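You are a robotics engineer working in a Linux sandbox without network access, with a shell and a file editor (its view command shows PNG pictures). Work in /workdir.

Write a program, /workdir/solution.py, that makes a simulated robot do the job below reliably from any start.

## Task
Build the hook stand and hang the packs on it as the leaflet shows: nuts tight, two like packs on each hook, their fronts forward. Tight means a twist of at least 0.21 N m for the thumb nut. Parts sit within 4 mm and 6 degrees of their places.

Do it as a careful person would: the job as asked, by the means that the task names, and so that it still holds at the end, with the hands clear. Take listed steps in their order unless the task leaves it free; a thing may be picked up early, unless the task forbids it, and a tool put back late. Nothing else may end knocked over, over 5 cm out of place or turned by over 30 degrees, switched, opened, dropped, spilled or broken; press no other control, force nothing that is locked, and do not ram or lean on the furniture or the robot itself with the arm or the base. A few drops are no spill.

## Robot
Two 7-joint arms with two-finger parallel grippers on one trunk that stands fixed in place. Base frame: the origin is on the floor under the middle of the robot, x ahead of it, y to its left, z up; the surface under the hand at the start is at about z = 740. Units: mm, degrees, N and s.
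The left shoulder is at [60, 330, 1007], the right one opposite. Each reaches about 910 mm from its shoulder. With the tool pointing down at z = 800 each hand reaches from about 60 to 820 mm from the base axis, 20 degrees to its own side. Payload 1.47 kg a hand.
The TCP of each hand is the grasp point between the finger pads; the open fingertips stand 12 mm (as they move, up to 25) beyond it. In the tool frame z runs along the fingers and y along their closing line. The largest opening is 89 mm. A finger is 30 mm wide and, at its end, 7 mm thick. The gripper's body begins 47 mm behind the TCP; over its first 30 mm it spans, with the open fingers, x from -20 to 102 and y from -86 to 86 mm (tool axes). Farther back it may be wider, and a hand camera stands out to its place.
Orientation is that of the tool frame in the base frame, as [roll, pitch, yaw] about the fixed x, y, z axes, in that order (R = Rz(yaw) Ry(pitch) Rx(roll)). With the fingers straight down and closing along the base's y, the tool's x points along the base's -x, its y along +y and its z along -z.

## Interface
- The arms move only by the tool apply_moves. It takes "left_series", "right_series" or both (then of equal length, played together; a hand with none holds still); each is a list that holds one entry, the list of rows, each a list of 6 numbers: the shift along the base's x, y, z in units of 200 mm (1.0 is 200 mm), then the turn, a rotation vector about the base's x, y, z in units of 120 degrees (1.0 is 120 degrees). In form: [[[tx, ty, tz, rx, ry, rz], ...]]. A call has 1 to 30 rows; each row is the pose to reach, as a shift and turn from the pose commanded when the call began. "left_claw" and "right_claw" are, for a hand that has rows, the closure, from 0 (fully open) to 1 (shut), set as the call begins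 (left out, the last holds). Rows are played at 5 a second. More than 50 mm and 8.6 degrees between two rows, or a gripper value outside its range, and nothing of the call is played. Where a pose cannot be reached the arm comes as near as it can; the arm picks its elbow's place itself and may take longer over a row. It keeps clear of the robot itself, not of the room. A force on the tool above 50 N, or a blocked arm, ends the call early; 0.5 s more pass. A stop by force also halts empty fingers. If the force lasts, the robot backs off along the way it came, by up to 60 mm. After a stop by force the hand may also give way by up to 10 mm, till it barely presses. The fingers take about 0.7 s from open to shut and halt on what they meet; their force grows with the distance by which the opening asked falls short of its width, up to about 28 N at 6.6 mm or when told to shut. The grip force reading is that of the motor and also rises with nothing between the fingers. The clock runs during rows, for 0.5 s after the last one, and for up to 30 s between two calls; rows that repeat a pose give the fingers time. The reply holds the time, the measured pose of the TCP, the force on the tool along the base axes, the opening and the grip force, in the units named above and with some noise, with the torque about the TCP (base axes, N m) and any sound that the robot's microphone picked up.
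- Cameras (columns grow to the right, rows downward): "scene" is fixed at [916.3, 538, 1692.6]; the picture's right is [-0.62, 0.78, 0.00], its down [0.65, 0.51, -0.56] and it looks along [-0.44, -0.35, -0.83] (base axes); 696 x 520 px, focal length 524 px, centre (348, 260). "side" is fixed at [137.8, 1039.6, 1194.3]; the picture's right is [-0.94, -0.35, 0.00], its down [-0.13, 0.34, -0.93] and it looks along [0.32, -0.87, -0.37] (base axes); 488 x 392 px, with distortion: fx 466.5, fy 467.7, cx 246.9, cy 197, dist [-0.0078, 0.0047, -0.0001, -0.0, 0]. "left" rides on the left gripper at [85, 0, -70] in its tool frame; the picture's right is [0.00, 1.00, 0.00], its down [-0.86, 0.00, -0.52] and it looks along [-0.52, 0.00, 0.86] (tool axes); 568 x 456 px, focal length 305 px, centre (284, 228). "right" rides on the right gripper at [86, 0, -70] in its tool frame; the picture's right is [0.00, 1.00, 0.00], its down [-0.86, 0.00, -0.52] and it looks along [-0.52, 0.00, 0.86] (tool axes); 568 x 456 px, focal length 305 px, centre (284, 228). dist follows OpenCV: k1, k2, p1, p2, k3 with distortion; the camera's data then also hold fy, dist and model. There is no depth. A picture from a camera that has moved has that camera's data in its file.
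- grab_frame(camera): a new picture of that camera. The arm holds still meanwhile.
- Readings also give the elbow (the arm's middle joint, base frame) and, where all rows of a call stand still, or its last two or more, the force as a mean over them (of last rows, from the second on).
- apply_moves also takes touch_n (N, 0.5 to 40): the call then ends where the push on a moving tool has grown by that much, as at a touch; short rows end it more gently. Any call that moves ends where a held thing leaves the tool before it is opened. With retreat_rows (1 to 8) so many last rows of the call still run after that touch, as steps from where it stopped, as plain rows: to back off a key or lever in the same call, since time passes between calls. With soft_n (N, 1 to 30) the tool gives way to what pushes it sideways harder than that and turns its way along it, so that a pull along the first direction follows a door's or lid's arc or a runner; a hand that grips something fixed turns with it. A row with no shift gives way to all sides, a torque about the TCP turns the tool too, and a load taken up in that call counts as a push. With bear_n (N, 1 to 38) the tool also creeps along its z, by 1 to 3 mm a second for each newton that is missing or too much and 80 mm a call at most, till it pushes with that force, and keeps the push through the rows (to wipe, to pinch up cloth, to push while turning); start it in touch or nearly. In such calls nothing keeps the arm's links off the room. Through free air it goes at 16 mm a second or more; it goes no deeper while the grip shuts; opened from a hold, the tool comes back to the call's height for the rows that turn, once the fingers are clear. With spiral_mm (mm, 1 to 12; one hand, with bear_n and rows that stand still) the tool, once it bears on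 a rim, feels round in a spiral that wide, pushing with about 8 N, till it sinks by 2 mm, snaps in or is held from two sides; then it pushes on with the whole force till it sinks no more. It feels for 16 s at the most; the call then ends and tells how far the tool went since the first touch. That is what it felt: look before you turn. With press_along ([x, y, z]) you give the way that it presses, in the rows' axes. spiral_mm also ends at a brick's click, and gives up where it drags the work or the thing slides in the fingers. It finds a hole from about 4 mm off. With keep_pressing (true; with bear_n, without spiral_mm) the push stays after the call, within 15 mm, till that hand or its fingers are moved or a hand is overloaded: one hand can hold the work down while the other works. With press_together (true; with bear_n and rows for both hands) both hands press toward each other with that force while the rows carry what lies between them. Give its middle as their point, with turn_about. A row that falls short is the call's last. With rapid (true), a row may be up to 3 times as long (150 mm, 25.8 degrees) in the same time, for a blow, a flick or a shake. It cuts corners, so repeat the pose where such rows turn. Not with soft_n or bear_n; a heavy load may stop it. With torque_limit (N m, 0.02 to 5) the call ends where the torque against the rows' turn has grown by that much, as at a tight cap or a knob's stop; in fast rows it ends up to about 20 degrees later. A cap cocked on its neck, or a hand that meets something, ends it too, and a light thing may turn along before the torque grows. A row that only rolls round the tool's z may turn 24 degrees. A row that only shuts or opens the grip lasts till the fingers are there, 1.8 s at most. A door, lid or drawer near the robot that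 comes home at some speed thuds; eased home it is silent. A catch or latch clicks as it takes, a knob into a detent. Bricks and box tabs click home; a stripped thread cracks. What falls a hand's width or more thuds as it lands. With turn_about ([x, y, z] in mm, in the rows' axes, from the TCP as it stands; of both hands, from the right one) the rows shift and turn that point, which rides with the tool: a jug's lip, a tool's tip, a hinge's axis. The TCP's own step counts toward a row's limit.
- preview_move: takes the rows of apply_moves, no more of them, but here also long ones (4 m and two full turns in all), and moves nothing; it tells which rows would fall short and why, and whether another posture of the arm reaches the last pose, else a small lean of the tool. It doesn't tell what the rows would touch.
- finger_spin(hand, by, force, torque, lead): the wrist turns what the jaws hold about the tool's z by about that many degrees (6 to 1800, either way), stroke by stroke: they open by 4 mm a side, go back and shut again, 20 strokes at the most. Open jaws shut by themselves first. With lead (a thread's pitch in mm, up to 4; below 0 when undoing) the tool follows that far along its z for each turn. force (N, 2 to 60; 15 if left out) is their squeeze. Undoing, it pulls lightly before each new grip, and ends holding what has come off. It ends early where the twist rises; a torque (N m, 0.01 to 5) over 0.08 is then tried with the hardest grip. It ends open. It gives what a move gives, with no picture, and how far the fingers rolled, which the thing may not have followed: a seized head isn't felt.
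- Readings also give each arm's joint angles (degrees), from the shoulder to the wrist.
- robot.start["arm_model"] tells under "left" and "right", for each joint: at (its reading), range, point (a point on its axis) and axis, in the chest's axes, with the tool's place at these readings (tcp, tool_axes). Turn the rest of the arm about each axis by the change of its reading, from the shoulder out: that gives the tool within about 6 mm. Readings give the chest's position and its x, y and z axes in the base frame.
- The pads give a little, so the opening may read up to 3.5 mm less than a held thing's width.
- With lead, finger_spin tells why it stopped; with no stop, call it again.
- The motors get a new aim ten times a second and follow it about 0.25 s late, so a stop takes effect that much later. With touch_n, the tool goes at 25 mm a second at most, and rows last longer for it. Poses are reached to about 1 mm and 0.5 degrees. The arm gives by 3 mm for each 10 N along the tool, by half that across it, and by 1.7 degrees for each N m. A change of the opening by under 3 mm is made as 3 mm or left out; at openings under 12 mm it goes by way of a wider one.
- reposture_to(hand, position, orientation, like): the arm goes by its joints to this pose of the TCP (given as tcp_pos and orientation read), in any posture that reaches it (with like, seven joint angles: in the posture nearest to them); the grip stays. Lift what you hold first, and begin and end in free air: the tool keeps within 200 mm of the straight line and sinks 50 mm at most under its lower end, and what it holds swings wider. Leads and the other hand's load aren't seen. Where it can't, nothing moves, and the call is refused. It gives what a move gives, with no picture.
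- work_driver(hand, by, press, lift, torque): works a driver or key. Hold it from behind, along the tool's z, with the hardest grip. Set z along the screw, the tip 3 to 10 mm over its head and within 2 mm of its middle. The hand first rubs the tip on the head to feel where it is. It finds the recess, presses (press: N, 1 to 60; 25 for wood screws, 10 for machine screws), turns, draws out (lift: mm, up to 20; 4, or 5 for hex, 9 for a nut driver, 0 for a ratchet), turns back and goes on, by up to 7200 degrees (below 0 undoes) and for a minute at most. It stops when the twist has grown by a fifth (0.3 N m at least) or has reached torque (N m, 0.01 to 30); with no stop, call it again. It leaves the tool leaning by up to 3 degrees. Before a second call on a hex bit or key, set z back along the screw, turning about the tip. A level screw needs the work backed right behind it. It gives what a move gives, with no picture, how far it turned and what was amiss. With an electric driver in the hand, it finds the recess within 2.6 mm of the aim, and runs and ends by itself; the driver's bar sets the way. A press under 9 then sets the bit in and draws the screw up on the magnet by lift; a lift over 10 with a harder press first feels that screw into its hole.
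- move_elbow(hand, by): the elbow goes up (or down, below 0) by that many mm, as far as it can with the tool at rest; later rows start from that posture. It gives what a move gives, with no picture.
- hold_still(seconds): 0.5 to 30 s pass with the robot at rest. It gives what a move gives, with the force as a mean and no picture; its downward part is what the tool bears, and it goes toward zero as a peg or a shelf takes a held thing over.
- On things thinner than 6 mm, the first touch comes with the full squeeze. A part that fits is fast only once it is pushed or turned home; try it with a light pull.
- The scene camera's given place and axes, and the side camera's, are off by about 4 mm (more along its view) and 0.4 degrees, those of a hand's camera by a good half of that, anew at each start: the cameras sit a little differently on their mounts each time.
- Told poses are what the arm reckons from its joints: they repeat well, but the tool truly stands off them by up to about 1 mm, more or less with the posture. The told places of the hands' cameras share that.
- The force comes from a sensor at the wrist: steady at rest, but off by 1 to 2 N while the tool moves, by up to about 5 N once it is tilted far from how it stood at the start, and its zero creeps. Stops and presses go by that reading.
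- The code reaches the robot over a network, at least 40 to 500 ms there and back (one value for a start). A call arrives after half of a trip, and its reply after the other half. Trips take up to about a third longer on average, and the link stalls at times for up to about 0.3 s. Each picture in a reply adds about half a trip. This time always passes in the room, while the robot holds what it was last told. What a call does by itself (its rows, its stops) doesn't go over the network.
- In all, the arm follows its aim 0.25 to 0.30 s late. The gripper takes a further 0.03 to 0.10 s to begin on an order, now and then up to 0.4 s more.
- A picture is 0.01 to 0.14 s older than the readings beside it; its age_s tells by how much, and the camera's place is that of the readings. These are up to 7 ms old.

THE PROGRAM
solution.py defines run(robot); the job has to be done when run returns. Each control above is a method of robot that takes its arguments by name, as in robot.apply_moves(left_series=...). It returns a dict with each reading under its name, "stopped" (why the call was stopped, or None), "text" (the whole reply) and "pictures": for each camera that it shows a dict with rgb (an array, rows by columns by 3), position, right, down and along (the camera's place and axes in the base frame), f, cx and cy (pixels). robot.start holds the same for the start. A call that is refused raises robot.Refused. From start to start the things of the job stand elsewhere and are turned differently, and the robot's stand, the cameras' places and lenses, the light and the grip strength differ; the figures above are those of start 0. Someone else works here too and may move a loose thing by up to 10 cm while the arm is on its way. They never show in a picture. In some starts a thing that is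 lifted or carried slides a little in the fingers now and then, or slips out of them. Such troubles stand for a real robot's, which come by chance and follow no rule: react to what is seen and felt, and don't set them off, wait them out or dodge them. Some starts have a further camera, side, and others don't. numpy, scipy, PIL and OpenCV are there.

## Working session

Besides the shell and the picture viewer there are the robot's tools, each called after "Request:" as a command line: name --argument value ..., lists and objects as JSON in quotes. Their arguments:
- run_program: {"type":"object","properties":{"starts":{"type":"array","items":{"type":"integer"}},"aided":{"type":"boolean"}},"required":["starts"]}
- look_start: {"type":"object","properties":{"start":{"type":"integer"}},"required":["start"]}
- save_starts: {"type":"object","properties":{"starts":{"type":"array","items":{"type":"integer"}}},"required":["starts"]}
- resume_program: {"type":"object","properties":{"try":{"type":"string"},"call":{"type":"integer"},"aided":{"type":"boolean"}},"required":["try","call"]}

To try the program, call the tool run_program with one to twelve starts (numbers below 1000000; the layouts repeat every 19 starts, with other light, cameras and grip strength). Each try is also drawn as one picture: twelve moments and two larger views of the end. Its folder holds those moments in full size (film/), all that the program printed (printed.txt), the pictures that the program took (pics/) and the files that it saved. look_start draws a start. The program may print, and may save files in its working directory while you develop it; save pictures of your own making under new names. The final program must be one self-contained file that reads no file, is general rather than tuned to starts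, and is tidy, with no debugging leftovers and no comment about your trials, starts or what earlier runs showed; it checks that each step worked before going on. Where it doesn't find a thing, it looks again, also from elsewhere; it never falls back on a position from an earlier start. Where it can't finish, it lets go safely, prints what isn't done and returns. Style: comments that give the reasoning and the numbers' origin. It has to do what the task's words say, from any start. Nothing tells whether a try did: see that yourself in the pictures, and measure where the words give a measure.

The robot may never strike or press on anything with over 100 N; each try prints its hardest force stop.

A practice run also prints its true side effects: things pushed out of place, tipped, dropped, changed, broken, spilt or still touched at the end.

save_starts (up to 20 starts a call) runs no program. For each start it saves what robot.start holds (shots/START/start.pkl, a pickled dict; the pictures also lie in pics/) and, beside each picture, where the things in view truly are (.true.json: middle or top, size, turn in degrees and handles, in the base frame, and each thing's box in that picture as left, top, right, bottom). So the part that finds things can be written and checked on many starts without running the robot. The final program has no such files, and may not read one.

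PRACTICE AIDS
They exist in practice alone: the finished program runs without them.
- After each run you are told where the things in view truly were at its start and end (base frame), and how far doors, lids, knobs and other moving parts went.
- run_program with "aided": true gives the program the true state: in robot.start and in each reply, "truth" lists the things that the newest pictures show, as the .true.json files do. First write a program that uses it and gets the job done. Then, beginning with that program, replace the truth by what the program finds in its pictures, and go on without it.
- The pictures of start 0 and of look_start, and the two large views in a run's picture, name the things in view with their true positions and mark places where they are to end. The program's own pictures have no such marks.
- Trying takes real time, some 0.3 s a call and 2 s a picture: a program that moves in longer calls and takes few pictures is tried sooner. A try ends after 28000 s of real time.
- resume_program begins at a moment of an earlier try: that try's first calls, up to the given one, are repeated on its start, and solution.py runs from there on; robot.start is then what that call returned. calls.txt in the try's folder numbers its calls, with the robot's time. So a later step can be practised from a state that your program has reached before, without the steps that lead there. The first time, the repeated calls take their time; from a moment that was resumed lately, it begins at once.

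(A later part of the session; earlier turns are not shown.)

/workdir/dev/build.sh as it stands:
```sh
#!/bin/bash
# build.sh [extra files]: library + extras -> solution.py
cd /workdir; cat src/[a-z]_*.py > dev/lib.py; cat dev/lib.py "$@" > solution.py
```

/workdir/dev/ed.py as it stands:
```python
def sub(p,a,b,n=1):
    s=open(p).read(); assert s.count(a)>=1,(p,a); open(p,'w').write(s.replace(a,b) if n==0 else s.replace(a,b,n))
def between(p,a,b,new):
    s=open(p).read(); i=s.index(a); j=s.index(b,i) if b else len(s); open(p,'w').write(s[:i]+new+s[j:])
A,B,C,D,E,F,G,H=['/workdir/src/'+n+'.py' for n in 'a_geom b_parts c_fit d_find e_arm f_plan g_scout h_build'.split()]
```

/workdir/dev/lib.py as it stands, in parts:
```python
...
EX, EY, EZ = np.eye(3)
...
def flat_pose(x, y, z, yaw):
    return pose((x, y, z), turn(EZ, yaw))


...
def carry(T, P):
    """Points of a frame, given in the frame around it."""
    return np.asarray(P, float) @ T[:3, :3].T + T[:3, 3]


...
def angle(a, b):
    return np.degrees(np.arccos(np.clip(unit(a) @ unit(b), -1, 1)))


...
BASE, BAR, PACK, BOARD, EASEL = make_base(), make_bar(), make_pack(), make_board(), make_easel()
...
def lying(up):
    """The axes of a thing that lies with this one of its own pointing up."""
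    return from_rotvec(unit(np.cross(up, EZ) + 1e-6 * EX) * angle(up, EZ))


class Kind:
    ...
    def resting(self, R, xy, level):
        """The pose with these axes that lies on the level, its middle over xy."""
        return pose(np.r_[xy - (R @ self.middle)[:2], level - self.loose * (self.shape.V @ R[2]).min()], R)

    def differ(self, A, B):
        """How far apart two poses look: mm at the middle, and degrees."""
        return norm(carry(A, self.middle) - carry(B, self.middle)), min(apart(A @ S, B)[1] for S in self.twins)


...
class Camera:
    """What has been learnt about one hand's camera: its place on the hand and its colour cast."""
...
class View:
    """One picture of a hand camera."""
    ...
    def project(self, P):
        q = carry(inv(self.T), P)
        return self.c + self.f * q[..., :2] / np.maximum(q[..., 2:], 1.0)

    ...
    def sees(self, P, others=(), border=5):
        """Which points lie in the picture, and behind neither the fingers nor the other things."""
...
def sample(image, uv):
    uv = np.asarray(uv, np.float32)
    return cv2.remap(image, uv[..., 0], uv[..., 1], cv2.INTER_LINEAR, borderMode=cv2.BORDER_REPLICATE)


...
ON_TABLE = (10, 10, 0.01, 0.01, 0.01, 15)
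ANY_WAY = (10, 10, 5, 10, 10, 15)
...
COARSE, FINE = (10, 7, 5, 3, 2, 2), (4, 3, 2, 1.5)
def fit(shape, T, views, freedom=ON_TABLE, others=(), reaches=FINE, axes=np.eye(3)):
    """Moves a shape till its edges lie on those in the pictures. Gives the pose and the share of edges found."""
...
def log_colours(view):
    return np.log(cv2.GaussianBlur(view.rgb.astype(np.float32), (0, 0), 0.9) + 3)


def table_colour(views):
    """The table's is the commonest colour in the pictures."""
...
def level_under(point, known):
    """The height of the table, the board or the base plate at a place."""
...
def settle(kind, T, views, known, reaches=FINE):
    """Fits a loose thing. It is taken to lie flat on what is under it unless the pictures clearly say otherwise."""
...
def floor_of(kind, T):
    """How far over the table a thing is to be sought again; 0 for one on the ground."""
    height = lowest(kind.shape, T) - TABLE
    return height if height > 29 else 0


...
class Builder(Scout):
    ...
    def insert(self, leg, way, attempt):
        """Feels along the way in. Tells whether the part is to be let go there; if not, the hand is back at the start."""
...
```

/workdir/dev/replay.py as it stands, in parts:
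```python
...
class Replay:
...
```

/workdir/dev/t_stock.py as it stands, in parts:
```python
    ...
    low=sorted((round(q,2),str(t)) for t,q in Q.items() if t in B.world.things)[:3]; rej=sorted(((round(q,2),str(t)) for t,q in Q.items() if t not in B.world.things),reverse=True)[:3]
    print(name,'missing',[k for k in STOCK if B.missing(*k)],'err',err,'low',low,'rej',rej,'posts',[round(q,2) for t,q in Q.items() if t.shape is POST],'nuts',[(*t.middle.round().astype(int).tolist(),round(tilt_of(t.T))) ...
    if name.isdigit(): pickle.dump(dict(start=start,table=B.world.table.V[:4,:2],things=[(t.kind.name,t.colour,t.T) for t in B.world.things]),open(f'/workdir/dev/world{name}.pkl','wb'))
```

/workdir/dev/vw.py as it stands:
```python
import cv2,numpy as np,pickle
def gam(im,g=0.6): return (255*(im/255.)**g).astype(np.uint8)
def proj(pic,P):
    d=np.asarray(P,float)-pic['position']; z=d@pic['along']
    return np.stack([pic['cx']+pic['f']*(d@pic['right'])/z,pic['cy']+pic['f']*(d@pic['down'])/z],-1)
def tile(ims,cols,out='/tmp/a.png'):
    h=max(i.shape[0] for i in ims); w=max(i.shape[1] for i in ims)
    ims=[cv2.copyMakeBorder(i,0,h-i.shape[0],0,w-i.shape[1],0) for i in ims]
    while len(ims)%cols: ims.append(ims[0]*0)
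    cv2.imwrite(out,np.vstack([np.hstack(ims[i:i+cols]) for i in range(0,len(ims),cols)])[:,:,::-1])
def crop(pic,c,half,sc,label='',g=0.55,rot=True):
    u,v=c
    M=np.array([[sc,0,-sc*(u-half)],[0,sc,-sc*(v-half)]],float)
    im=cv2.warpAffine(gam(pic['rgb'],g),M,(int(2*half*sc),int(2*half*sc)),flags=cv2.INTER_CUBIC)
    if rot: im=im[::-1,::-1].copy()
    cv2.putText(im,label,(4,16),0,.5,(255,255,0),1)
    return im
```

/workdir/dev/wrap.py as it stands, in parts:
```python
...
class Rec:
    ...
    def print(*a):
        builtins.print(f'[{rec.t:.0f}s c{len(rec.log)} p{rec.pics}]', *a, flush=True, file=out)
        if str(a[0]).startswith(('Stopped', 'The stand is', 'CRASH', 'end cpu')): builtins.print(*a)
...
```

View /tmp/a.png

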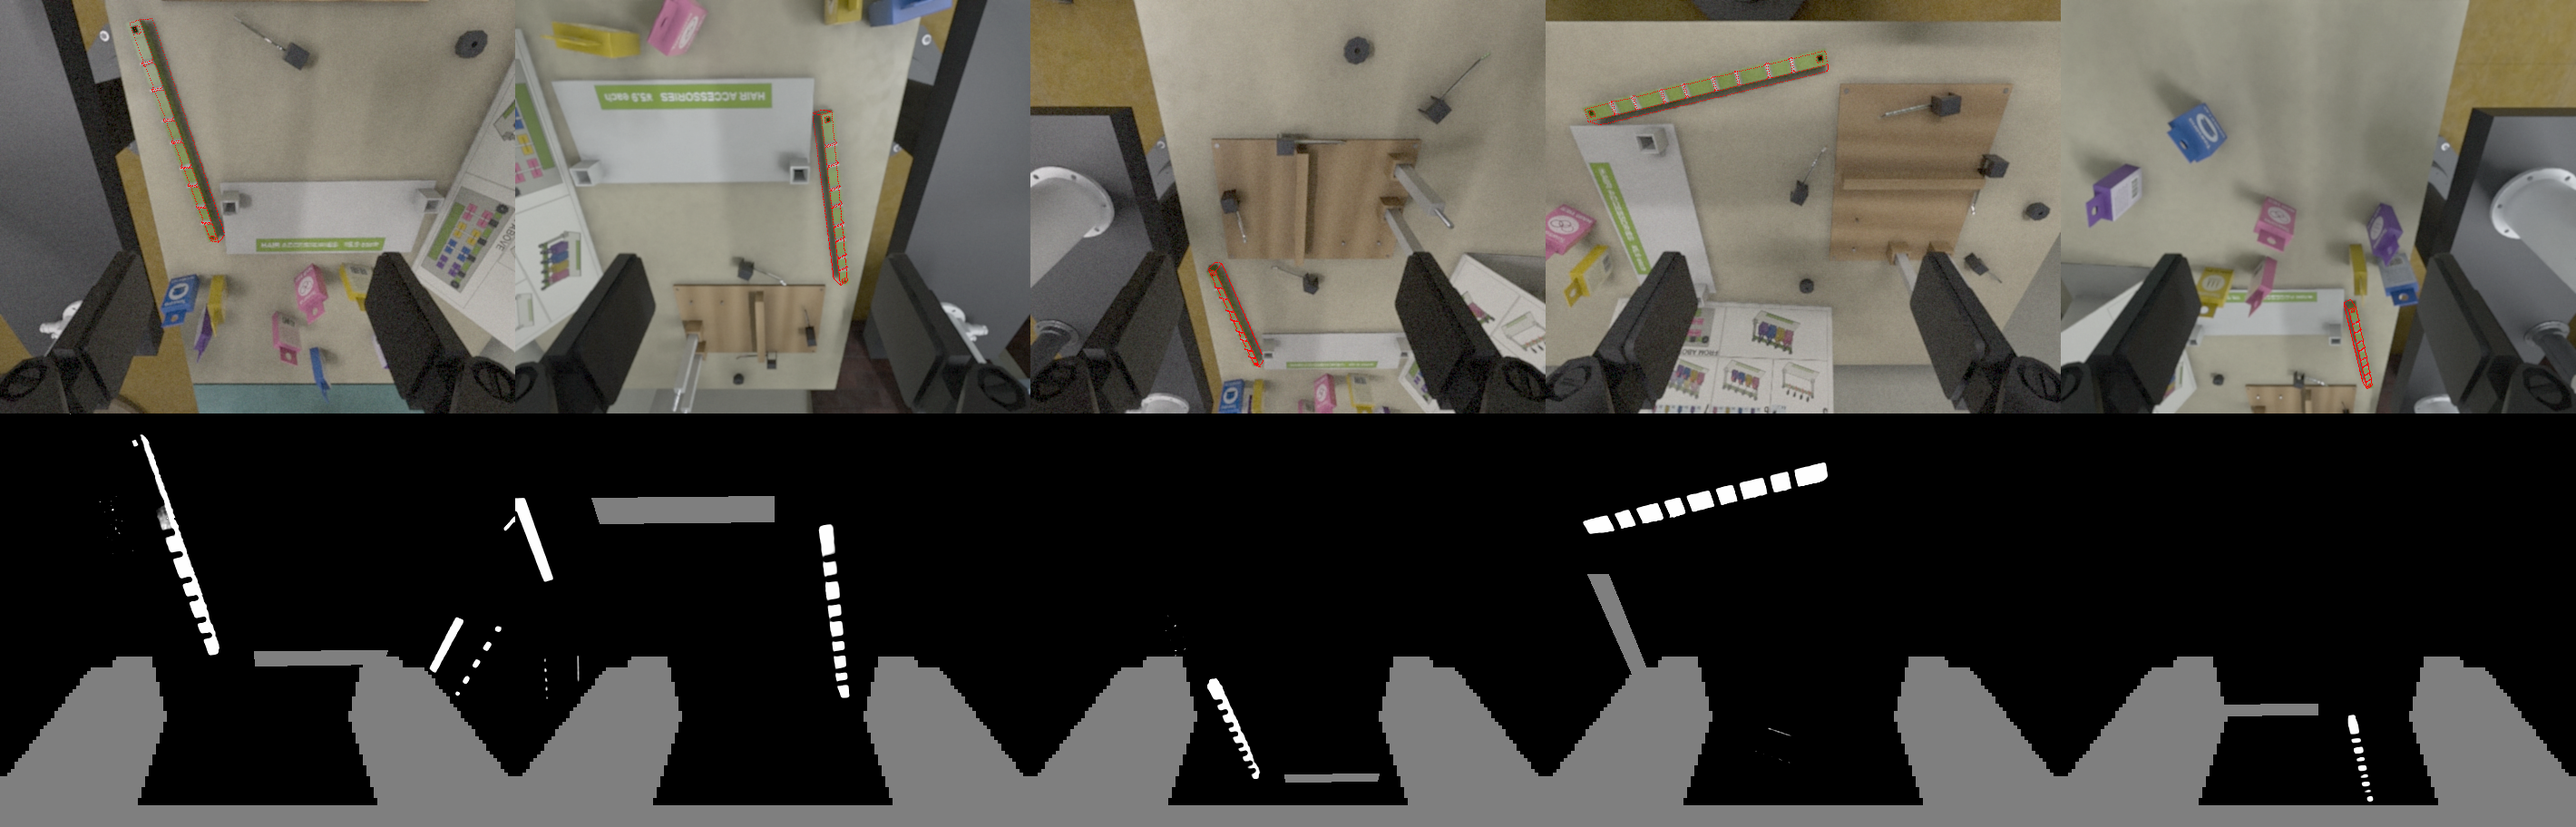

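```bash
cd /workdir && ls runs | sed 's/_start.*//' | uniq -c | tail -22; cat > /tmp/t4.py <<'EOF'
import sys; sys.path.insert(0,'/workdir/dev')
from replay import *
import lib as L
from lib import *
COL={'hair tie':'pink','hair clip':'yellow','shower cap':'blue','hair net':'purple'}
class R20(Replay): pass
for name in sys.argv[1:]:
    R=Replay(name); cams={n:Camera() for n in ('left','right')}; last=R.start; vs=[]; p=0
    for i,(n,a,r) in enumerate(R.log):
        if isinstance(r,str): continue
        if 'left_tcp_pos' in r: last=r
        for c,pic in r['pictures'].items():
            pic=dict(pic,rgb=cv2.imread(R.files[p])[...,::-1].copy()); p+=1
            v=View(cams[c],pic,np.array(last[c+'_tcp_pos']),last[c+'_opening']); v.name=c; vs.append(v)
        if len(vs)>=20: break
    for n,c in cams.items(): c.table=table_colour([v for v in vs if v.name==n])
    truth=R.start['truth']; out={}
    bodies=[(PACK,flat_pose(t['centre'][0],t['centre'][1],t['foot_top_z'][0],t['yaw'])) for t in truth if 'pack' in t['name']]
    for v in vs:
        c=log_colours(v)-np.float32(v.camera.table)
        for t in truth:
            T=flat_pose(t['centre'][0],t['centre'][1],t['foot_top_z'][0],t['yaw'])
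            if t['name']=='crossbar': k='bar'; P=carry(T,[(x+d,0,20) for x in (-130,-99,-66,-33,0,33,66,99,130) for d in (-2,0,2)])
            elif 'pack' in t['name'] and t['tilt']<5:
                k=next(b for a,b in COL.items() if a in t['name']); P=carry(T,[(x,y,70) for x in (-22,-15,-8,8,15,22) for y in (-6,6)])
            else: continue
            P=P[v.sees(P+2*EZ,bodies)]
            if len(P)>5:
                q=np.median(sample(c,v.project(P)[None])[0],0); red,blue=q[0]-q[1],q[2]-q[1]
                out.setdefault(k,[]).append((np.degrees(np.arctan2(blue,red)),np.hypot(red,blue)))
    print(name,' | '.join(f"{k} {np.percentile(np.array(out[k])[:,0],(10,50,90)).round().astype(int)} {np.percentile(np.array(out[k])[:,1],10):.2f}" for k in ('bar','yellow','pink','purple','blue') if k in out),flush=True)
EOF
(python3 /tmp/t4.py $(ls runs | grep ^029_) > /tmp/s1.txt & python3 /tmp/t4.py $(ls runs | grep -E '^(024|021)_') > /tmp/s2.txt 2>&1; wait); cat /tmp/s1.txt /tmp/s2.txt
```

```text
      1 007
      3 008
     11 009
      1 010
      1 011
      4 012
      8 013
      3 014
     12 015
     12 016
      3 017
     12 018
      1 019
     12 021
     12 022
      1 023
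     12 024
      1 025
      1 026
      1 027
      1 028
     12 029
029_start304 bar [-121 -114 -111] 0.40 | yellow [-85 -83 -81] 0.66 | pink [37 39 41] 0.64 | purple [68 70 75] 0.78 | blue [117 124 129] 0.87
029_start307 bar [-121 -115 -110] 0.38 | yellow [-85 -84 -83] 1.07 | pink [38 39 42] 0.60 | purple [70 71 76] 0.76 | blue [117 123 129] 0.79
029_start308 bar [-120 -112 -110] 0.48 | yellow [-84 -83 -79] 0.43 | pink [39 39 40] 0.66 | purple [68 71 75] 0.53 | blue [116 123 127] 0.76
029_start309 bar [-121 -112 -110] 0.40 | yellow [-85 -83 -80] 0.57 | pink [39 40 41] 0.70 | purple [69 71 75] 0.69 | blue [111 122 126] 0.64
029_start310 bar [-126 -113 -111] 0.34 | yellow [-85 -84 -78] 0.31 | pink [38 39 42] 0.67 | purple [69 72 76] 0.73 | blue [110 124 129] 0.65
029_start311 bar [-125 -112 -111] 0.34 | yellow [-86 -84 -83] 0.89 | pink [38 40 41] 0.66 | purple [69 71 77] 0.68 | blue [116 124 129] 0.77
029_start312 bar [-119 -115 -113] 0.46 | yellow [-85 -84 -81] 0.68 | pink [38 39 43] 0.61 | purple [70 73 78] 0.65 | blue [114 125 129] 0.71
029_start313 bar [-119 -114 -111] 0.44 | yellow [-84 -84 -82] 0.95 | pink [36 39 41] 0.62 | purple [70 71 76] 0.84 | blue [115 126 128] 0.68
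029_start316 bar [-125 -114 -111] 0.41 | yellow [-85 -83 -79] 0.67 | pink [38 39 42] 0.64 | purple [70 71 74] 0.88 | blue [113 122 125] 0.86
029_start317 bar [-116 -112 -110] 0.54 | yellow [-86 -84 -80] 0.71 | pink [38 41 44] 0.52 | purple [71 72 76] 0.70 | blue [113 120 125] 0.67
029_start321 bar [-120 -114 -111] 0.33 | yellow [-86 -83 -82] 0.74 | pink [37 39 42] 0.43 | purple [69 71 77] 0.54 | blue [107 120 128] 0.33
029_start322 bar [-127 -112 -110] 0.33 | yellow [-85 -83 -75] 0.35 | pink [36 39 42] 0.53 | purple [69 71 77] 0.61 | blue [110 114 128] 0.40
021_start11 bar [-129 -116 -112] 0.24 | yellow [-84 -82 -77] 0.24 | pink [40 40 43] 0.59 | purple [70 73 77] 0.67 | blue [111 117 124] 0.56
021_start22 bar [-127 -113 -111] 0.36 | yellow [-86 -85 -83] 0.95 | pink [34 39 43] 0.53 | purple [69 71 80] 0.49 | blue [110 119 126] 0.51
021_start25 bar [-131 -114 -112] 0.29 | yellow [-84 -82 -79] 0.49 | pink [38 39 41] 0.62 | purple [69 72 76] 0.70 | blue [111 122 126] 0.60
021_start26 bar [-149 -113 -111] 0.16 | yellow [-85 -84 -84] 0.33 | pink [38 40 42] 0.73 | purple [69 71 73] 0.80 | blue [114 119 129] 0.51
021_start55 bar [-118 -113 -111] 0.52 | yellow [-85 -84 -81] 0.74 | pink [38 39 43] 0.59 | purple [69 70 77] 0.65 | blue [118 123 129] 0.72
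021_start57 bar [-121 -114 -111] 0.45 | yellow [-85 -84 -80] 0.60 | pink [38 40 44] 0.57 | purple [68 70 75] 0.74 | blue [119 125 130] 0.84
021_start58 bar [-130 -113 -111] 0.32 | yellow [-85 -84 -80] 0.55 | pink [38 39 42] 0.62 | purple [70 71 76] 0.73 | blue [110 123 126] 0.60
021_start65 bar [-119 -115 -112] 0.49 | yellow [-85 -83 -78] 0.36 | pink [38 39 51] 0.41 | purple [69 72 84] 0.35 | blue [113 121 127] 0.68
021_start66 bar [-138 -114 -111] 0.18 | yellow [-85 -84 -81] 0.77 | pink [31 39 42] 0.38 | purple [69 70 79] 0.35 | blue [103 125 130] 0.71
021_start69 bar [-118 -113 -111] 0.51 | yellow [-85 -82 -79] 0.58 | pink [38 39 41] 0.60 | purple [69 71 73] 0.73 | blue [112 121 129] 0.65
021_start71 bar [-130 -118 -111] 0.31 | yellow [-85 -83 -78] 0.45 | pink [39 39 40] 0.81 | purple [69 71 75] 0.83 | blue [115 125 129] 0.70
021_start81 bar [-137 -115 -111] 0.19 | yellow [-84 -82 -80] 0.55 | pink [38 39 43] 0.46 | purple [70 73 84] 0.45 | blue [112 122 126] 0.57
024_start200 bar [-123 -112 -112] 0.35 | yellow [-85 -84 -79] 0.51 | pink [38 40 44] 0.44 | purple [69 72 77] 0.43 | blue [111 121 127] 0.57
024_start201 bar [-131 -115 -112] 0.33 | yellow [-85 -83 -80] 0.49 | pink [38 40 42] 0.52 | purple [68 71 77] 0.60 | blue [112 117 125] 0.62
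024_start202 bar [-117 -113 -110] 0.50 | yellow [-85 -84 -79] 0.64 | pink [39 40 41] 0.60 | purple [70 71 72] 0.95 | blue [115 122 128] 0.65
024_start203 bar [-118 -113 -110] 0.55 | yellow [-85 -83 -80] 0.70 | pink [39 40 44] 0.54 | purple [70 72 78] 0.69 | blue [110 121 126] 0.60
024_start204 bar [-130 -115 -110] 0.28 | yellow [-85 -82 -79] 0.59 | pink [38 40 41] 0.74 | purple [69 72 74] 0.79 | blue [112 122 128] 0.69
024_start205 bar [-126 -114 -111] 0.37 | yellow [-85 -83 -79] 0.50 | pink [37 40 45] 0.55 | purple [69 70 75] 0.79 | blue [111 120 125] 0.71
024_start206 bar [-119 -114 -111] 0.46 | yellow [-85 -84 -78] 0.44 | pink [38 38 40] 0.65 | purple [69 70 75] 0.72 | blue [115 123 128] 0.73
024_start207 bar [-120 -113 -111] 0.47 | yellow [-84 -84 -81] 0.72 | pink [38 39 42] 0.56 | purple [69 71 74] 0.79 | blue [117 126 130] 0.75
024_start208 bar [-128 -113 -111] 0.28 | yellow [-85 -83 -77] 0.47 | pink [39 39 41] 0.67 | purple [68 70 77] 0.60 | blue [113 122 125] 0.75
024_start210 bar [-126 -114 -110] 0.29 | yellow [-85 -84 -81] 0.63 | pink [38 40 41] 0.72 | purple [69 71 76] 0.80 | blue [115 124 129] 0.78
024_start211 bar [-132 -113 -111] 0.29 | yellow [-85 -84 -82] 0.92 | pink [39 40 45] 0.59 | purple [69 71 75] 0.73 | blue [118 125 130] 0.72
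024_start218 bar [-122 -114 -111] 0.36 | yellow [-84 -81 -77] 0.39 | pink [38 39 43] 0.63 | purple [70 71 76] 0.75 | blue [113 123 126] 0.75
```

```bash
cd /workdir && python3 - <<'EOF'
import sys; sys.path.insert(0,'dev')
from ed import *
between(D,'def settle(','def floor_of(','''def settle(kind, T, views, known, reaches=FINE):
    """Fits a loose thing. It is taken to lie flat on what is under it unless the pictures clearly say otherwise."""
    others = [(t.shape, t.T) for t in known]
    if not kind.loose:
        return fit(kind.shape, T, views, ON_TABLE, others, reaches)
    free, share = fit(kind.shape, T, views, ANY_WAY, others, reaches)
    # The edge of its shadow may have drawn the free fit away, so a flat guess gets a try of its own.
    for S, near, steps, least in ((free, 4, FINE[1:], share - 0.05), (T, 9, reaches, share + 0.03)):
        up = max((R @ twin[:3, :3] for R in kind.rests for twin in kind.twins), key=lambda R: R[2] @ S[2, :3])[2]
        up, middle = S[:3, :3] @ up, carry(S, kind.middle)
        flat = kind.resting(lying(up) @ S[:3, :3], middle[:2], level_under(middle, known))
        if kind.differ(S, flat)[0] < near and angle(up, EZ) < 8:
            flat, flat_share = fit(kind.shape, flat, views, ON_TABLE, others, steps)
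            if flat_share > least:
                return flat, flat_share
    return free, share


''')
EOF
bash dev/build.sh dev/wrap.py; python3 /tmp/t3.py 029_start321 | grep -v ov;  (python3 dev/t_stock.py 029_start321 029_start322 029_start304 029_start307 029_start308 029_start309 > /tmp/s1.txt &  python3 dev/t_stock.py 029_start310 029_start311 029_start312 029_start313 029_start316 029_start317 > /tmp/s2.txt; wait); cat /tmp/s1.txt /tmp/s2.txt | sed 's/np.float64//g;s/np.float32//g'
```

```text
[{'name': 'crossbar', 'centre': [296.0, 47.0, 752.0], 'size': [308.0, 16.0, 24.0], 'yaw': 102.0, 'tilt': 0, 'foot_top_z': [740.0, 764.0]}]
  seed [300.  46. 750.] 100 [0. 0. 1.] -> [296.6  47.6 750. ] 102.0 [-0.  0.  1.] share 0.69 detail 1.0
  seed [300.  46. 754.] 100 [ 0.  0. -1.] -> [297.6  47.3 749.3] 102.0 [-0.   0.1 -1. ] share 0.65 detail 0.26
0.4220569412030729 [296.58884646  47.56510642 750.00011307]
029_start321 missing [] err [] low [((0.32), 'post'), ((0.37), 'post'), ((0.4), 'hook')] rej [] posts [(0.37), (0.32)] nuts [(644, 177, 749, 0), (480, 540, 749, 0)] 47s
029_start322 missing [] err [] low [((0.36), 'post'), ((0.38), 'post'), ((0.45), 'pink pack')] rej [] posts [(0.38), (0.36)] nuts [(734, 252, 749, 0), (330, 123, 749, 0)] 49s
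029_start304 missing [] err [] low [((0.37), 'blue pack'), ((0.4), 'post'), ((0.42), 'easel')] rej [] posts [(0.44), (0.4)] nuts [(470, 526, 749, 0), (635, 329, 749, 0)] 50s
029_start307 missing [] err [] low [((0.37), 'post'), ((0.41), 'post'), ((0.55), 'hook')] rej [] posts [(0.41), (0.37)] nuts [(376, 305, 757, 0), (539, 232, 757, 0)] 49s
029_start308 missing [] err [] low [((0.38), 'post'), ((0.46), 'post'), ((0.49), 'pink pack')] rej [] posts [(0.46), (0.38)] nuts [(433, 103, 749, 0), (800, 292, 749, 0)] 48s
029_start309 missing [] err [] low [((0.38), 'post'), ((0.42), 'post'), ((0.57), 'hook')] rej [] posts [(0.42), (0.38)] nuts [(580, 230, 757, 0), (631, 90, 749, 0)] 53s
029_start310 missing [] err [] low [((0.34), 'post'), ((0.36), 'post'), ((0.54), 'bar')] rej [] posts [(0.36), (0.34)] nuts [(276, -55, 749, 0), (468, 129, 757, 0)] 49s
029_start311 missing [] err [] low [((0.35), 'hook'), ((0.36), 'post'), ((0.41), 'post')] rej [] posts [(0.41), (0.36)] nuts [(564, 254, 757, 0), (665, 107, 751, 5)] 54s
029_start312 missing [] err [] low [((0.35), 'post'), ((0.39), 'post'), ((0.44), 'hook')] rej [] posts [(0.39), (0.35)] nuts [(619, 347, 749, 0), (562, 391, 749, 0)] 55s
029_start313 missing [] err [] low [((0.33), 'post'), ((0.4), 'post'), ((0.51), 'hook')] rej [] posts [(0.4), (0.33)] nuts [(493, 209, 757, 0), (621, 351, 754, 90)] 50s
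029_start316 missing [] err [] low [((0.4), 'post'), ((0.44), 'post'), ((0.51), 'blue pack')] rej [] posts [(0.44), (0.4)] nuts [(564, 405, 749, 0), (635, 398, 749, 0)] 44s
029_start317 missing [] err [] low [((0.32), 'post'), ((0.33), 'post'), ((0.46), 'blue pack')] rej [] posts [(0.33), (0.32)] nuts [(528, 198, 753, 91), (382, 148, 749, 0)] 51s
```

```bash
cd /workdir && cat dev/endtruth.py dev/t_series.py dev/wrap.py; grep -n "pink" runs/029_start309/log.txt; ls runs/029_start309; cat runs/029_start309/printed.txt | tail -5
```

```text
"""errors of the parts at the end of aided tries, in the base's frame"""
import sys,pickle; sys.path.insert(0,'/workdir/dev')
from lib import *
np.set_printoptions(suppress=True,linewidth=200)
for name in sys.argv[1:]:
    d=pickle.load(open(f'/workdir/runs/{name}/rec.pkl','rb')); last={}
    trs=[r['truth'] for n,k,r in d['log'] if not isinstance(r,str) and r.get('truth')]
    tr=max(trs[-12:][::-1],key=len)
    g=lambda k:[t for t in tr if k in t['name']]
    b=g('base')[0]; B=flat_pose(*b['centre'][:2],740,b['yaw']); out=[]
    for t in g('pack'):
        p=carry(inv(B),t['centre'])-(0,45,0); row=int(p[1]<-43); i=np.argmin(abs(np.array(HOOK_X)-p[0]))
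        if p[2]>80: out.append((row,i,f"({p[0]-HOOK_X[i]:.0f},{p[1]-ROWS[row]:.0f}|{wrap(t['yaw']-b['yaw']):.0f},{t['tilt']})"))
    print(name,' '.join(o[2] for o in sorted(out)),'hooks',[t['tilt'] for t in g('saddle')])
"""hung packs over time, by the truth"""
import sys,pickle; sys.path.insert(0,'/workdir/dev')
from lib import *
for name in sys.argv[1:]:
    d=pickle.load(open(f'/workdir/runs/{name}/rec.pkl','rb')); b=[t for t in d['start']['truth'] if 'base' in t['name']][0]; B=flat_pose(*b['centre'][:2],740,b['yaw']); last={}; p=-1
    for i,(n,k,r) in enumerate(d['log'],1):
        if isinstance(r,str) or not r.get('pictures'): continue
        p+=1; out=[]
        for t in r.get('truth') or []:
            if 'pack' in t['name']:
                q=carry(inv(B),t['centre'])-(0,45,0); row=int(q[1]<-43); j=np.argmin(abs(np.array(HOOK_X)-q[0]))
                if 95<q[2]<106 and abs(q[1]-ROWS[row])<10:
                    s=f"({q[0]-HOOK_X[j]:.0f},{q[1]-ROWS[row]:.0f}|{wrap(t['yaw']-b['yaw']):.0f},{t['tilt']})"
                    if last.get((row,j))!=s: last[row,j]=s; out.append('BF'[row]+str(j+1)+s)
        if out: print(name,'c',i,'p',p,*out)


# ==== development wrapper
import builtins, pickle, time, traceback
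class Rec:
    def __init__(s, robot):
        s.robot, s.Refused, s.start = robot, robot.Refused, robot.start
        s.log, s.t, s.pics, s.truth = [], 0, 0, robot.start.get('truth')
    def __getattr__(s, name):
        def f(**k):
            try: r = getattr(s.robot, name)(**k)
            except s.Refused as e:
                s.log.append((name, k, 'refused ' + str(e))); print('   refused', name, str(e)[:200]); raise
            q = {a: b for a, b in r.items() if a != 'pictures'}
            q['pictures'] = {c: {a: b for a, b in p.items() if a != 'rgb'} for c, p in (r.get('pictures') or {}).items()}
            s.pics += len(q['pictures']); s.t = r.get('t', s.t); s.truth = r.get('truth', s.truth)
            s.log.append((name, k, q))
            if r.get('stopped') and name != 'grab_frame': print('   stop:', name, r['stopped'][:90])
            return r
        return f
def save(rec):
    pickle.dump(dict(start={a: b for a, b in rec.start.items() if a != 'pictures'}, log=rec.log), open('rec.pkl', 'wb'))
_run = run
PATIENCE = 8
def run(robot):
    global print
    rec = Rec(robot)
    out = open('log.txt', 'w')
    def print(*a):
        builtins.print(f'[{rec.t:.0f}s c{len(rec.log)} p{rec.pics}]', *a, flush=True, file=out)
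        if str(a[0]).startswith(('Stopped', 'The stand is', 'CRASH', 'end cpu')): builtins.print(*a)
    tr, cg, ex = Builder.transfer, Builder.check_grip, Scout.examine
    def transfer(self, leg):
        a, b = leg.thing.T @ leg.before @ leg.grip.G, leg.goal.poses()[-1] @ leg.after @ leg.grip.G
        print(f"{leg.arm.name} {leg.thing} {leg.thing.T[:3,3].round()} -> {getattr(leg.goal,'name','spot')} cost {leg.cost:.1f} tilts {angle(a[:3,2],-EZ):.0f} {angle(b[:3,2],-EZ):.0f} G {leg.grip.G[:3,3].round()} cpu {time.process_time():.0f}")
        tr(self, leg)
    def check_grip(self, arm, view, doubt):
        G, n = arm.load.G, rec.pics; ok = cg(self, arm, view, doubt); D = inv(G) @ arm.load.G
        if rec.pics > n: print('   in hand', D[:3, 3].round(1), rotvec(D[:3, :3]).round(1), ok)
        return ok
    def examine(self, arm, thing, then=None):
        T = thing.T; ex(self, arm, thing, then); d = thing.kind.differ(T, thing.T)
        if d[0] > 3 or (d[1] > 5 and thing.shape is not NUT): print(f'   examine {thing}: moved {d[0]:.1f} mm {d[1]:.0f} deg, up {thing.T[2,:3].round(2)}')
    dr = Builder.drag
    def drag(self, leg):
        print(f"{leg.arm.name} DRAG {leg.thing} {leg.thing.T[:3,3].round()} by {leg.away[0].round()}"); dr(self, leg)
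    Builder.drag = drag
    Builder.transfer, Builder.check_grip, Scout.examine = transfer, check_grip, examine
    try: _run(rec)
    except Exception: print('CRASH', traceback.format_exc())
    finally: save(rec)
    print(f'end cpu {time.process_time():.0f}')
24:[816s c345 p78] left pink pack [ 343. -253.  740.] -> back pink pack cost 4.3 tilts 7 9 G [  0. -11.  83.] cpu 78
25:[867s c368 p82] The back pink pack sits 1.4 mm and 0.6 degrees off its place.
33:[1056s c471 p104] right pink pack [ 365. -436.  740.] -> front pink pack cost 1.0 tilts 0 1 G [ 0. -5. 77.] cpu 101
35:[1100s c497 p109] The front pink pack sits 2.1 mm and 0.3 degrees off its place.
calls.txt
film
film.png
log.txt
pics
printed.txt
rec.pkl
solution.py
The stand is built and all packs hang on it.
end cpu 123
```

```bash
cd /workdir && cat src/f_plan.py | head -330
```

```text
# ---------------------------------------------------------------- room to move

ROOMY = 15.0                     # clearance on the way; things are known to about 3 mm, and the arm cuts corners a little
SNUG = 1.8                       # least clearance at a grip: 1 mm for the arm and 0.8 for the measurement
SWAY = 4.2                       # if need be, a hanging pack is brushed aside by this much, less SNUG
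OVER_ALL = TABLE + 110           # above a standing pack, wherever someone may have put it
OVER_FLAT = TABLE + 45           # above whatever lies flat
FOREARM = 65.0                   # radius of the wrist and the forearm
STEEPEST = 72                    # degrees; if the hand leans more than this, its body meets the table
HOVER = 55.0                     # the hand comes and goes along its fingers for this far


class World:
    """The things on the table, as far as they are known."""

    def __init__(self, things=(), table=None):
        self.things, self.table = list(things), table

    def known(self, *without):
        return [t for t in self.things if t not in without]

    def bodies(self, *without):
        return [(t.shape, t.T) for t in self.known(*without)]

    def gap(self, shape, poses, without=(), enough=ROOMY):
        """The least distance of a shape, at any of these poses, from the things."""
        for T, thing in itertools.product(poses, self.known(*without)):
            if enough > -3:
                sway = SWAY if thing.slot and thing.shape is PACK else 0
                enough = gap(shape, T, thing.shape, thing.T, enough - sway) + sway
        return enough

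    def margin(self, V):
        """The distance of points from the table's top, and from the wall at its far edge."""
        return min(V[:, 2].min() - TABLE, self.table.V[:, 0].max() - V[:, 0].max() if self.table else np.inf)

    def hand_room(self, opening, poses, without=(), enough=ROOMY):
        hand = hand_shape(opening)[0]
        return self.gap(hand, poses, without, min(enough, *(self.margin(carry(T, hand.V)) for T in poses)))

    def swing_room(self, a, b, T):
        """The room for the fingers to go from one opening to another; a thing may stand between them."""
        return min(self.hand_room(w, [T]) for w in (a, b, *range(0, int(OPEN), 18)) if min(a, b) <= w <= max(a, b))

    def caught(self, thing):
        """For a hook whose wire passes through the board's rail: the point where it does, in the hook's frame."""
        wire = np.linspace(WIRE[0], WIRE[1], 30)
        for board in (t for t in self.things if t.shape is BOARD and thing.shape is HOOK):
            inside = BOARD.solids[1].distance(carry(inv(board.T) @ thing.T, wire)) < -1
            if inside.sum() > 3:
                return tuple(wire[inside].mean(0))
        return None

    def arm_room(self, arm, q):
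        points = arm.joints.forward(q)[1]
        P = np.linspace(points[4], points[3], 5)
        return min([P[:, 2].min() - TABLE] + [t.shape.distance(carry(inv(t.T), P)).min() for t in self.things]) - FOREARM

    def clearance(self, arm, T, opening):
        """The room round the hand and its load with the tool at T, and how far they are over the height to travel at."""
        bodies, held = [(hand_shape(opening)[0], T)], []
        if arm.load:
            held.append(arm.load.thing)
            bodies.append((arm.load.thing.shape, T @ inv(arm.load.G)))
        V, floor = np.vstack([carry(S, shape.V) for shape, S in bodies]), OVER_ALL
        if held and len(self.things) == sum(STOCK.values()):
            # A load stays low wherever no tall thing can have been put: one may be moved by 100 mm, and is 60 wide.
            tall = [t.middle[:2] for t in self.known(*held) if t.kind.loose and not t.slot and carry(t.T, t.shape.V)[:, 2].max() > OVER_FLAT - 10]
            floor = np.where((norm(V[:, None, :2] - np.reshape(tall, (-1, 2))) < 140).any(1), OVER_ALL, OVER_FLAT)
        return min(self.margin(V), *(self.gap(shape, [S], held) for shape, S in bodies)), (V[:, 2] - floor).min()

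    def lookout(self, arm, thing, distances, earlier, then=None):
        """A pose from which the camera sees the thing well, and from another side than in the earlier views."""
        k, point = arm.joints, thing.middle
        P = carry(thing.T, thing.shape.hull[::len(thing.shape.hull) // 24])
        held = [arm.load.thing] if arm.load else []
        others = [(t.shape, t.T) for t in self.known(thing, *held) if t.shape not in (BASE, BOARD)]
        here, next_stop = k.polar(arm.aim, arm.q), None if then is None else k.polar(then)
        options = []
        for spin, (back, oblique) in itertools.product(range(0, 360, 20), ((0, 0), (15, 1.0), (-20, 0.7))):
            R = turn(EZ, spin) @ turn(EY, back) @ DOWN
            along = R @ MOUNT[:3, 2]
            # Costs are in seconds of travel. Two views tell the depth well when they are 40 degrees apart.
            alike = sum(0.4 * max(40 - angle(along, point - v.origin), 0) for v in earlier)
            for i, distance in enumerate(distances):
                T = pose(point - distance * along - R @ MOUNT[:3, 3], R)
                u = k.polar(T)
                travel = k.rows_between(here, u) + (0 if then is None else 0.6 * k.rows_between(u, next_stop))
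                options.append((0.2 * travel + oblique + alike + 2.5 * i, T))
        best = np.inf, None
        for cost, T in sorted(options, key=lambda o: o[0]):
            if cost >= best[0]:
                break
            q = k.solve(T, 14)
            if q is None or self.arm_room(arm, q) < 5:
                continue
            room, height = self.clearance(arm, T, arm.opening if held else OPEN)
            if room >= ROOMY and height > -5 and (held or self.swing_room(0, OPEN, T) > 8):
                origin = carry(T, MOUNT[:3, 3])
                hidden = np.any([shape.entry(S, origin, P - origin) < 0.97 for shape, S in others], 0)
                # One picture must show a face of a pack well, and of a hanging one its front.
                facing = unit([origin, *(v.origin for v in earlier)] - point) @ thing.T[:3, 1]
                edge_on = thing.shape is PACK and len(earlier) > 0 and max(-facing if thing.slot else abs(facing)) < 0.33
                best = min(best, (cost + 12 * np.mean(hidden) + 6 * edge_on, T), key=lambda o: o[0])
        return best[1]

    def spots(self, thing, near, shun=()):
        """Free places on the table, well spread, those on the way between the near points first."""
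        P = np.array(list(itertools.product(GRID_X[::10], GRID_Y[::10], [TABLE + 5])))
        P = P[self.table.distance(P) < -60]
        free = np.min([t.shape.distance(carry(inv(t.T), P)) for t in self.known(thing)], 0)
        cost = sum(norm(P - p) for p in near) + 6 * np.maximum(130 - free, 0) + np.maximum(P[:, 0] - 600, 0)
        cost[np.any([free < 45] + [norm(P - p) < 170 for p in shun], 0)] = np.inf
        for _ in range(14):
            p = P[cost.argmin()]
            if np.isfinite(cost.min()):
                yield p[:2]
            cost[norm(P - p) < 100] = np.inf


class Router:
    """Finds a way from where an arm is to a goal. A way is a list of polar poses (see Kinematics.polar)."""

    def __init__(self, world, arm, goal):
        self.world, self.arm, self.joints, self.goal = world, arm, arm.joints, goal
        self.a, self.b = arm.joints.polar(arm.aim, arm.q), arm.joints.polar(goal, arm.joints.solve(goal, -1))
        self.ends = [(T[:2, 3], *world.clearance(arm, T, arm.opening)) for T in (arm.aim, goal)]

    def free(self, u):
        T = self.joints.unpolar(u)
        room, height = self.world.clearance(self.arm, T, self.arm.opening)
        # Near the two ends, little more room can be asked for than there is at them.
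        near = [(norm(T[:2, 3] - xy), *rest) for xy, *rest in self.ends]
        if (room < min(ROOMY, *(min(r, 7) + 0.3 * d for d, r, h in near)) - 1.5
                or height < min(0, *(h + 1.5 * max(d - 30, 0) for d, r, h in near)) - 3):
            return False
        q = self.joints.solve(T, -1)
        return q is not None and self.world.arm_room(self.arm, q) > -5

    def stations(self, way, per_row=2):
        """Even steps along a way, less its first pose."""
        return [w for u, v in zip(way, way[1:]) for w in np.linspace(u, v, per_row * int(np.ceil(self.joints.rows_between(u, v))) + 1)[1:]]

    def passable(self, way):
        stations = self.stations(way)
        return all(self.free(u) for first in (2, 0, 1, 3) for u in stations[first::4])

    def low_way(self, aside):
        """The lowest way over a track that bends aside by so much. It climbs as late, and sinks as early, as it can."""
        a, b = (self.joints.unpolar(u)[:3, 3] for u in (self.a, self.b))
        via = np.r_[self.joints.polar(pose((a + b) / 2 + aside * unit(np.cross(EZ, b - a))))[:2], (self.a + self.b)[2:] / 2]
        track = [self.a, via, self.b] if aside else [self.a, self.b]
        way = np.array([self.a] + self.stations([u * (1, 1, 0, 1, 1, 1) for u in track])[:-1] + [self.b])
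        i, j = 0, len(way) - 1
        while j - i > 1:
            z = min(way[i, 2], way[j, 2])
            i, j, n = (i + 1, j, i + 1) if way[i, 2] == z else (i, j - 1, j - 1)
            way[n, 2] = z
            while not self.free(way[n]):
                way[n, 2] += 15
                if way[n, 2] > 1150:
                    return None
        way[:, 2] = ndimage.maximum_filter1d(way[:, 2], 3)
        return [self.a, *way, self.b]

    def risk(self, way):
        """What slips out bounces about as far as it has fallen, and must not get over the table's edge."""
        load = self.arm.load
        poses = [self.joints.unpolar(u) @ inv(load.G) for u in self.stations(way, 1)]
        falls = np.array([lowest(load.thing.shape, T) - TABLE + 15 for T in poses])
        return (np.exp(np.minimum(self.world.table.distance(np.array(poses)[:, :3, 3]) / falls, 1)) + falls / 600).sum()

    def grow(self, tree, target):
        """Extends the nearest of these ways toward the target, as far as it is free."""
        way = min(tree, key=lambda way: self.joints.rows_between(way[-1], target))
        tree.append(way + list(itertools.takewhile(self.free, self.stations([way[-1], target])))[-1:])
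        return tree[-1]

    def explore(self):
        """Ways grown from both ends toward random poses till they meet, with the needless corners left out."""
        random, trees = np.random.default_rng(0), [[[self.a]], [[self.b]]]
        for i in range(300):
            target = self.a + (self.b - self.a) * random.random(3)[[0, 0, 0, 1, 2, 2]] + random.normal(0, (110, 14, 0, 25, 10, 10))
            target[2:4] = random.uniform(min(self.a[2], self.b[2]), 1150), np.clip(target[3], -160, 160)
            if i % 5 > 2:
                target = trees[i % 2][random.integers(len(trees[i % 2]))][-1] + random.normal((-20, 0, 40, 0, 0, 0), (40, 4, 25, 10, 8, 8))
            one = self.grow(trees[i % 2], target)
            other = self.grow(trees[1 - i % 2], one[-1])
            if np.allclose(one[-1], other[-1]):
                way, short = (one + other[-2::-1])[::-1 if i % 2 else 1], [self.a]
                while len(way) > 1:
                    way = way[next((n for n in range(len(way) - 1, 1, -1) if self.passable([way[0], way[n]])), 1):]
                    short.append(way[0])
                yield short
                trees = [[[self.a]], [[self.b]]]

    def ways(self):
        if self.arm.load:
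            yield from sorted(filter(None, map(self.low_way, (0, -80, 80, -170, 170))), key=self.risk)
        for z in np.arange(min(self.a[2], self.b[2]), 1160, 30):
            yield [self.a, *(np.r_[u[:2], max(u[2], z), u[3:]] for u in (self.a, self.b)), self.b]
        yield from self.explore()

    def rows(self):
        """The poses to play, or None. The arm tells whether it gets through them from the posture that it is in."""
        for way in itertools.islice(filter(self.passable, self.ways()), 4):
            poses = [self.arm.aim] + [self.joints.unpolar(u) for u in self.stations(way, 1)[:-1]] + [self.goal]
            steps = np.diff(np.array(poses)[:, :3, 3], axis=0)
            # A repeated row at each corner keeps the lagging arm from cutting it.
            corners = [False] + [norm(unit(s) - unit(t)) * norm(s) > 15 for s, t in zip(steps, steps[1:])] + [False]
            if self.arm.gets_through(poses[1:]):
                return line([T for T, corner in zip(poses, corners) for _ in range(1 + corner)], 49, 8.4)
        return None


# ---------------------------------------------------------------- where parts go

class Slot:
    """A part's place on its mates.

    way: the poses in the mate's frame that the part passes on its way in;
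    slack: how far short of the last one it may come to rest; steepest: how far the tool may lean there.
    """

    def __init__(self, name, kind, colour, mates, way, slack=2.5, steepest=60):
        self.name, self.kind, self.colour, self.mates = name, KINDS[kind], colour, mates
        self.way, self.slack, self.steepest = way, slack, steepest
        self.thing, self.steps, self.troubles, self.misfits = None, 0, 0, 0
        self.fast, self.later = kind != 'nut', []
        for mate in mates:
            mate.later.append(self)

    @property
    def pinned(self):
        """Whether later parts hold this one in."""
        return any(slot.thing for slot in self.later)

    def error(self):
        """How far the part is off its place: mm at its middle, and degrees."""
        T, want = self.thing.T, self.poses()[-1]
        return self.kind.differ(T, want)[0], min(apart(T @ S, want)[1] for S in self.kind.alike)

    def within(self, share=1.0):
        """Whether the part is in this share of the task's 4 mm and 6 degrees."""
        return bool(np.all(np.less(self.error(), (4 * share, 6 * share))))

    def poses(self):
        frame = self.mates[0].thing.T
        if len(self.mates) == 2:
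            # The bar goes on the two studs, wherever the posts' play has left them.
            a, b = (carry(m.thing.T, POST_TOP * EZ) for m in self.mates)
            frame = flat_pose(*((a + b) / 2 - POST_TOP * EZ), heading(b - a))
        # Parts stay upright on a mate that leans: a pack about its hole, the others about their foot.
        pivot = PACK_HOLE * EZ * (self.kind.shape is PACK)
        return [flat_pose(*carry(frame @ P, pivot), yaw_of(frame)) @ pose(R=P[:3, :3]) @ pose(-pivot) for P in self.way]

    def carried(self):
        """The poses that the hand brings the part through. A pack sinks its last 3.5 mm by itself, clear of the fingers."""
        return self.poses()[:-1] if self.kind.shape is PACK else self.poses()


class Spot:
    """A place on the table to put something down, for another grip or out of the way.

    spare: how far over the table it is let go, where a leaning finger's corner would touch first.
    """

    mates, slack, steepest = [], 10.0, STEEPEST

    def __init__(self, T, spare=0.0):
        self.T, self.spare = T, spare

    def poses(self):
        return [shifted(self.T, 30 * EZ), shifted(self.T, self.spare * EZ)]

    carried = poses


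def way_down(x, y, *heights):
    return [pose((x, y, z)) for z in heights]


def pack_way(row, lean):
    """The middle of the hole follows the wire, and sinks till the hole's rim lies on it. The pack comes leaning back.

    It hangs with its foot 1.2 degrees back; that and the hook's sag put its middle 1.5 mm behind the hole's aim.
    """
    on_wire = np.array([0, row - 1.5, np.interp(row - 1.5, WIRE[::-1, 1], WIRE[::-1, 2])])
    holes = [WIRE[2] + (0, -23, 1), WIRE[2] + (0, -4, 1), WIRE[2], WIRE[1], on_wire, on_wire - (HOLE_R - WIRE_R) * EZ]
    leans = -lean * np.array([1, 0.7, 0.6, 0.4, 0, 0]) + (0, 0, 0, 0, 1.2, 1.2)
    return [pose(p, turn(EX, a)) @ pose(-PACK_HOLE * EZ) for p, a in zip(holes, leans)]


def sagged(T):
    """The pose of a hook that bears a pack: it has tipped over the bar's front edge."""
    return turned(T, turn(T[:3, 0], SAG - np.degrees(np.arcsin(T[2, 1]))), carry(T, (0, -7.9, SADDLE_ROOF)))


def leaflet_steps(base):
    """The slots in the leaflet's order: base, posts, bar, nuts, hooks, back row, front row."""
    ground = Slot('base', 'base', 'green', [], [])
    ground.thing, base.slot, base.placed = base, ground, True
    posts = [Slot(f'{side} post', 'post', 'grey', [ground], way_down(x, SOCKET_Y, SOCKET_TOP + 14, PLATE), slack=10)
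             for side, x in (('left', -SOCKET_X), ('right', SOCKET_X))]
    # A bar that was lying on its side is brought with the hand level.
    bar = Slot('crossbar', 'bar', 'green', posts, way_down(0, 0, POST_TOP + 14, POST_SHOULDER), slack=5, steepest=90)
    # The thread takes the nut 5 to 7 mm over the bar; beside the stud it would stop at 11.5.
    nuts = [Slot(post.name.replace('post', 'nut'), 'nut', 'dark', [post], way_down(0, 0, POST_TOP + 14, POST_SHOULDER + BAR_TOP),
                 slack=9.3, steepest=4) for post in posts]
    hooks = [Slot(f'hook {i + 1}', 'hook', 'dark', [bar], way_down(x, 0, BAR_TOP + 17, BAR_TOP - SADDLE_ROOF))
             for i, x in enumerate(HOOK_X)]
    # Where the wires point away from the robot, the arm only reaches round their tips with the hand leaning toward it.
    lean = 16 * max(-base.T[0, 1], 0)
    packs = [Slot(f'{name} {colour} pack', 'pack', colour, [hook], pack_way(row, lean), slack=3.0)
             for name, row in zip(('back', 'front'), ROWS) for colour, hook in zip(COLOURS, hooks)]
    bar.later += nuts
    for back, front in zip(packs, packs[len(hooks):]):
        back.later.append(front)
    return posts + [bar] + nuts + hooks + packs


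# ---------------------------------------------------------------- grips

class Grip:
    """A way to hold a thing: G is the tool's pose in its frame."""

    def __init__(self, G, width, cost=0.0):
        self.G, self.width, self.cost = G, width, cost
```

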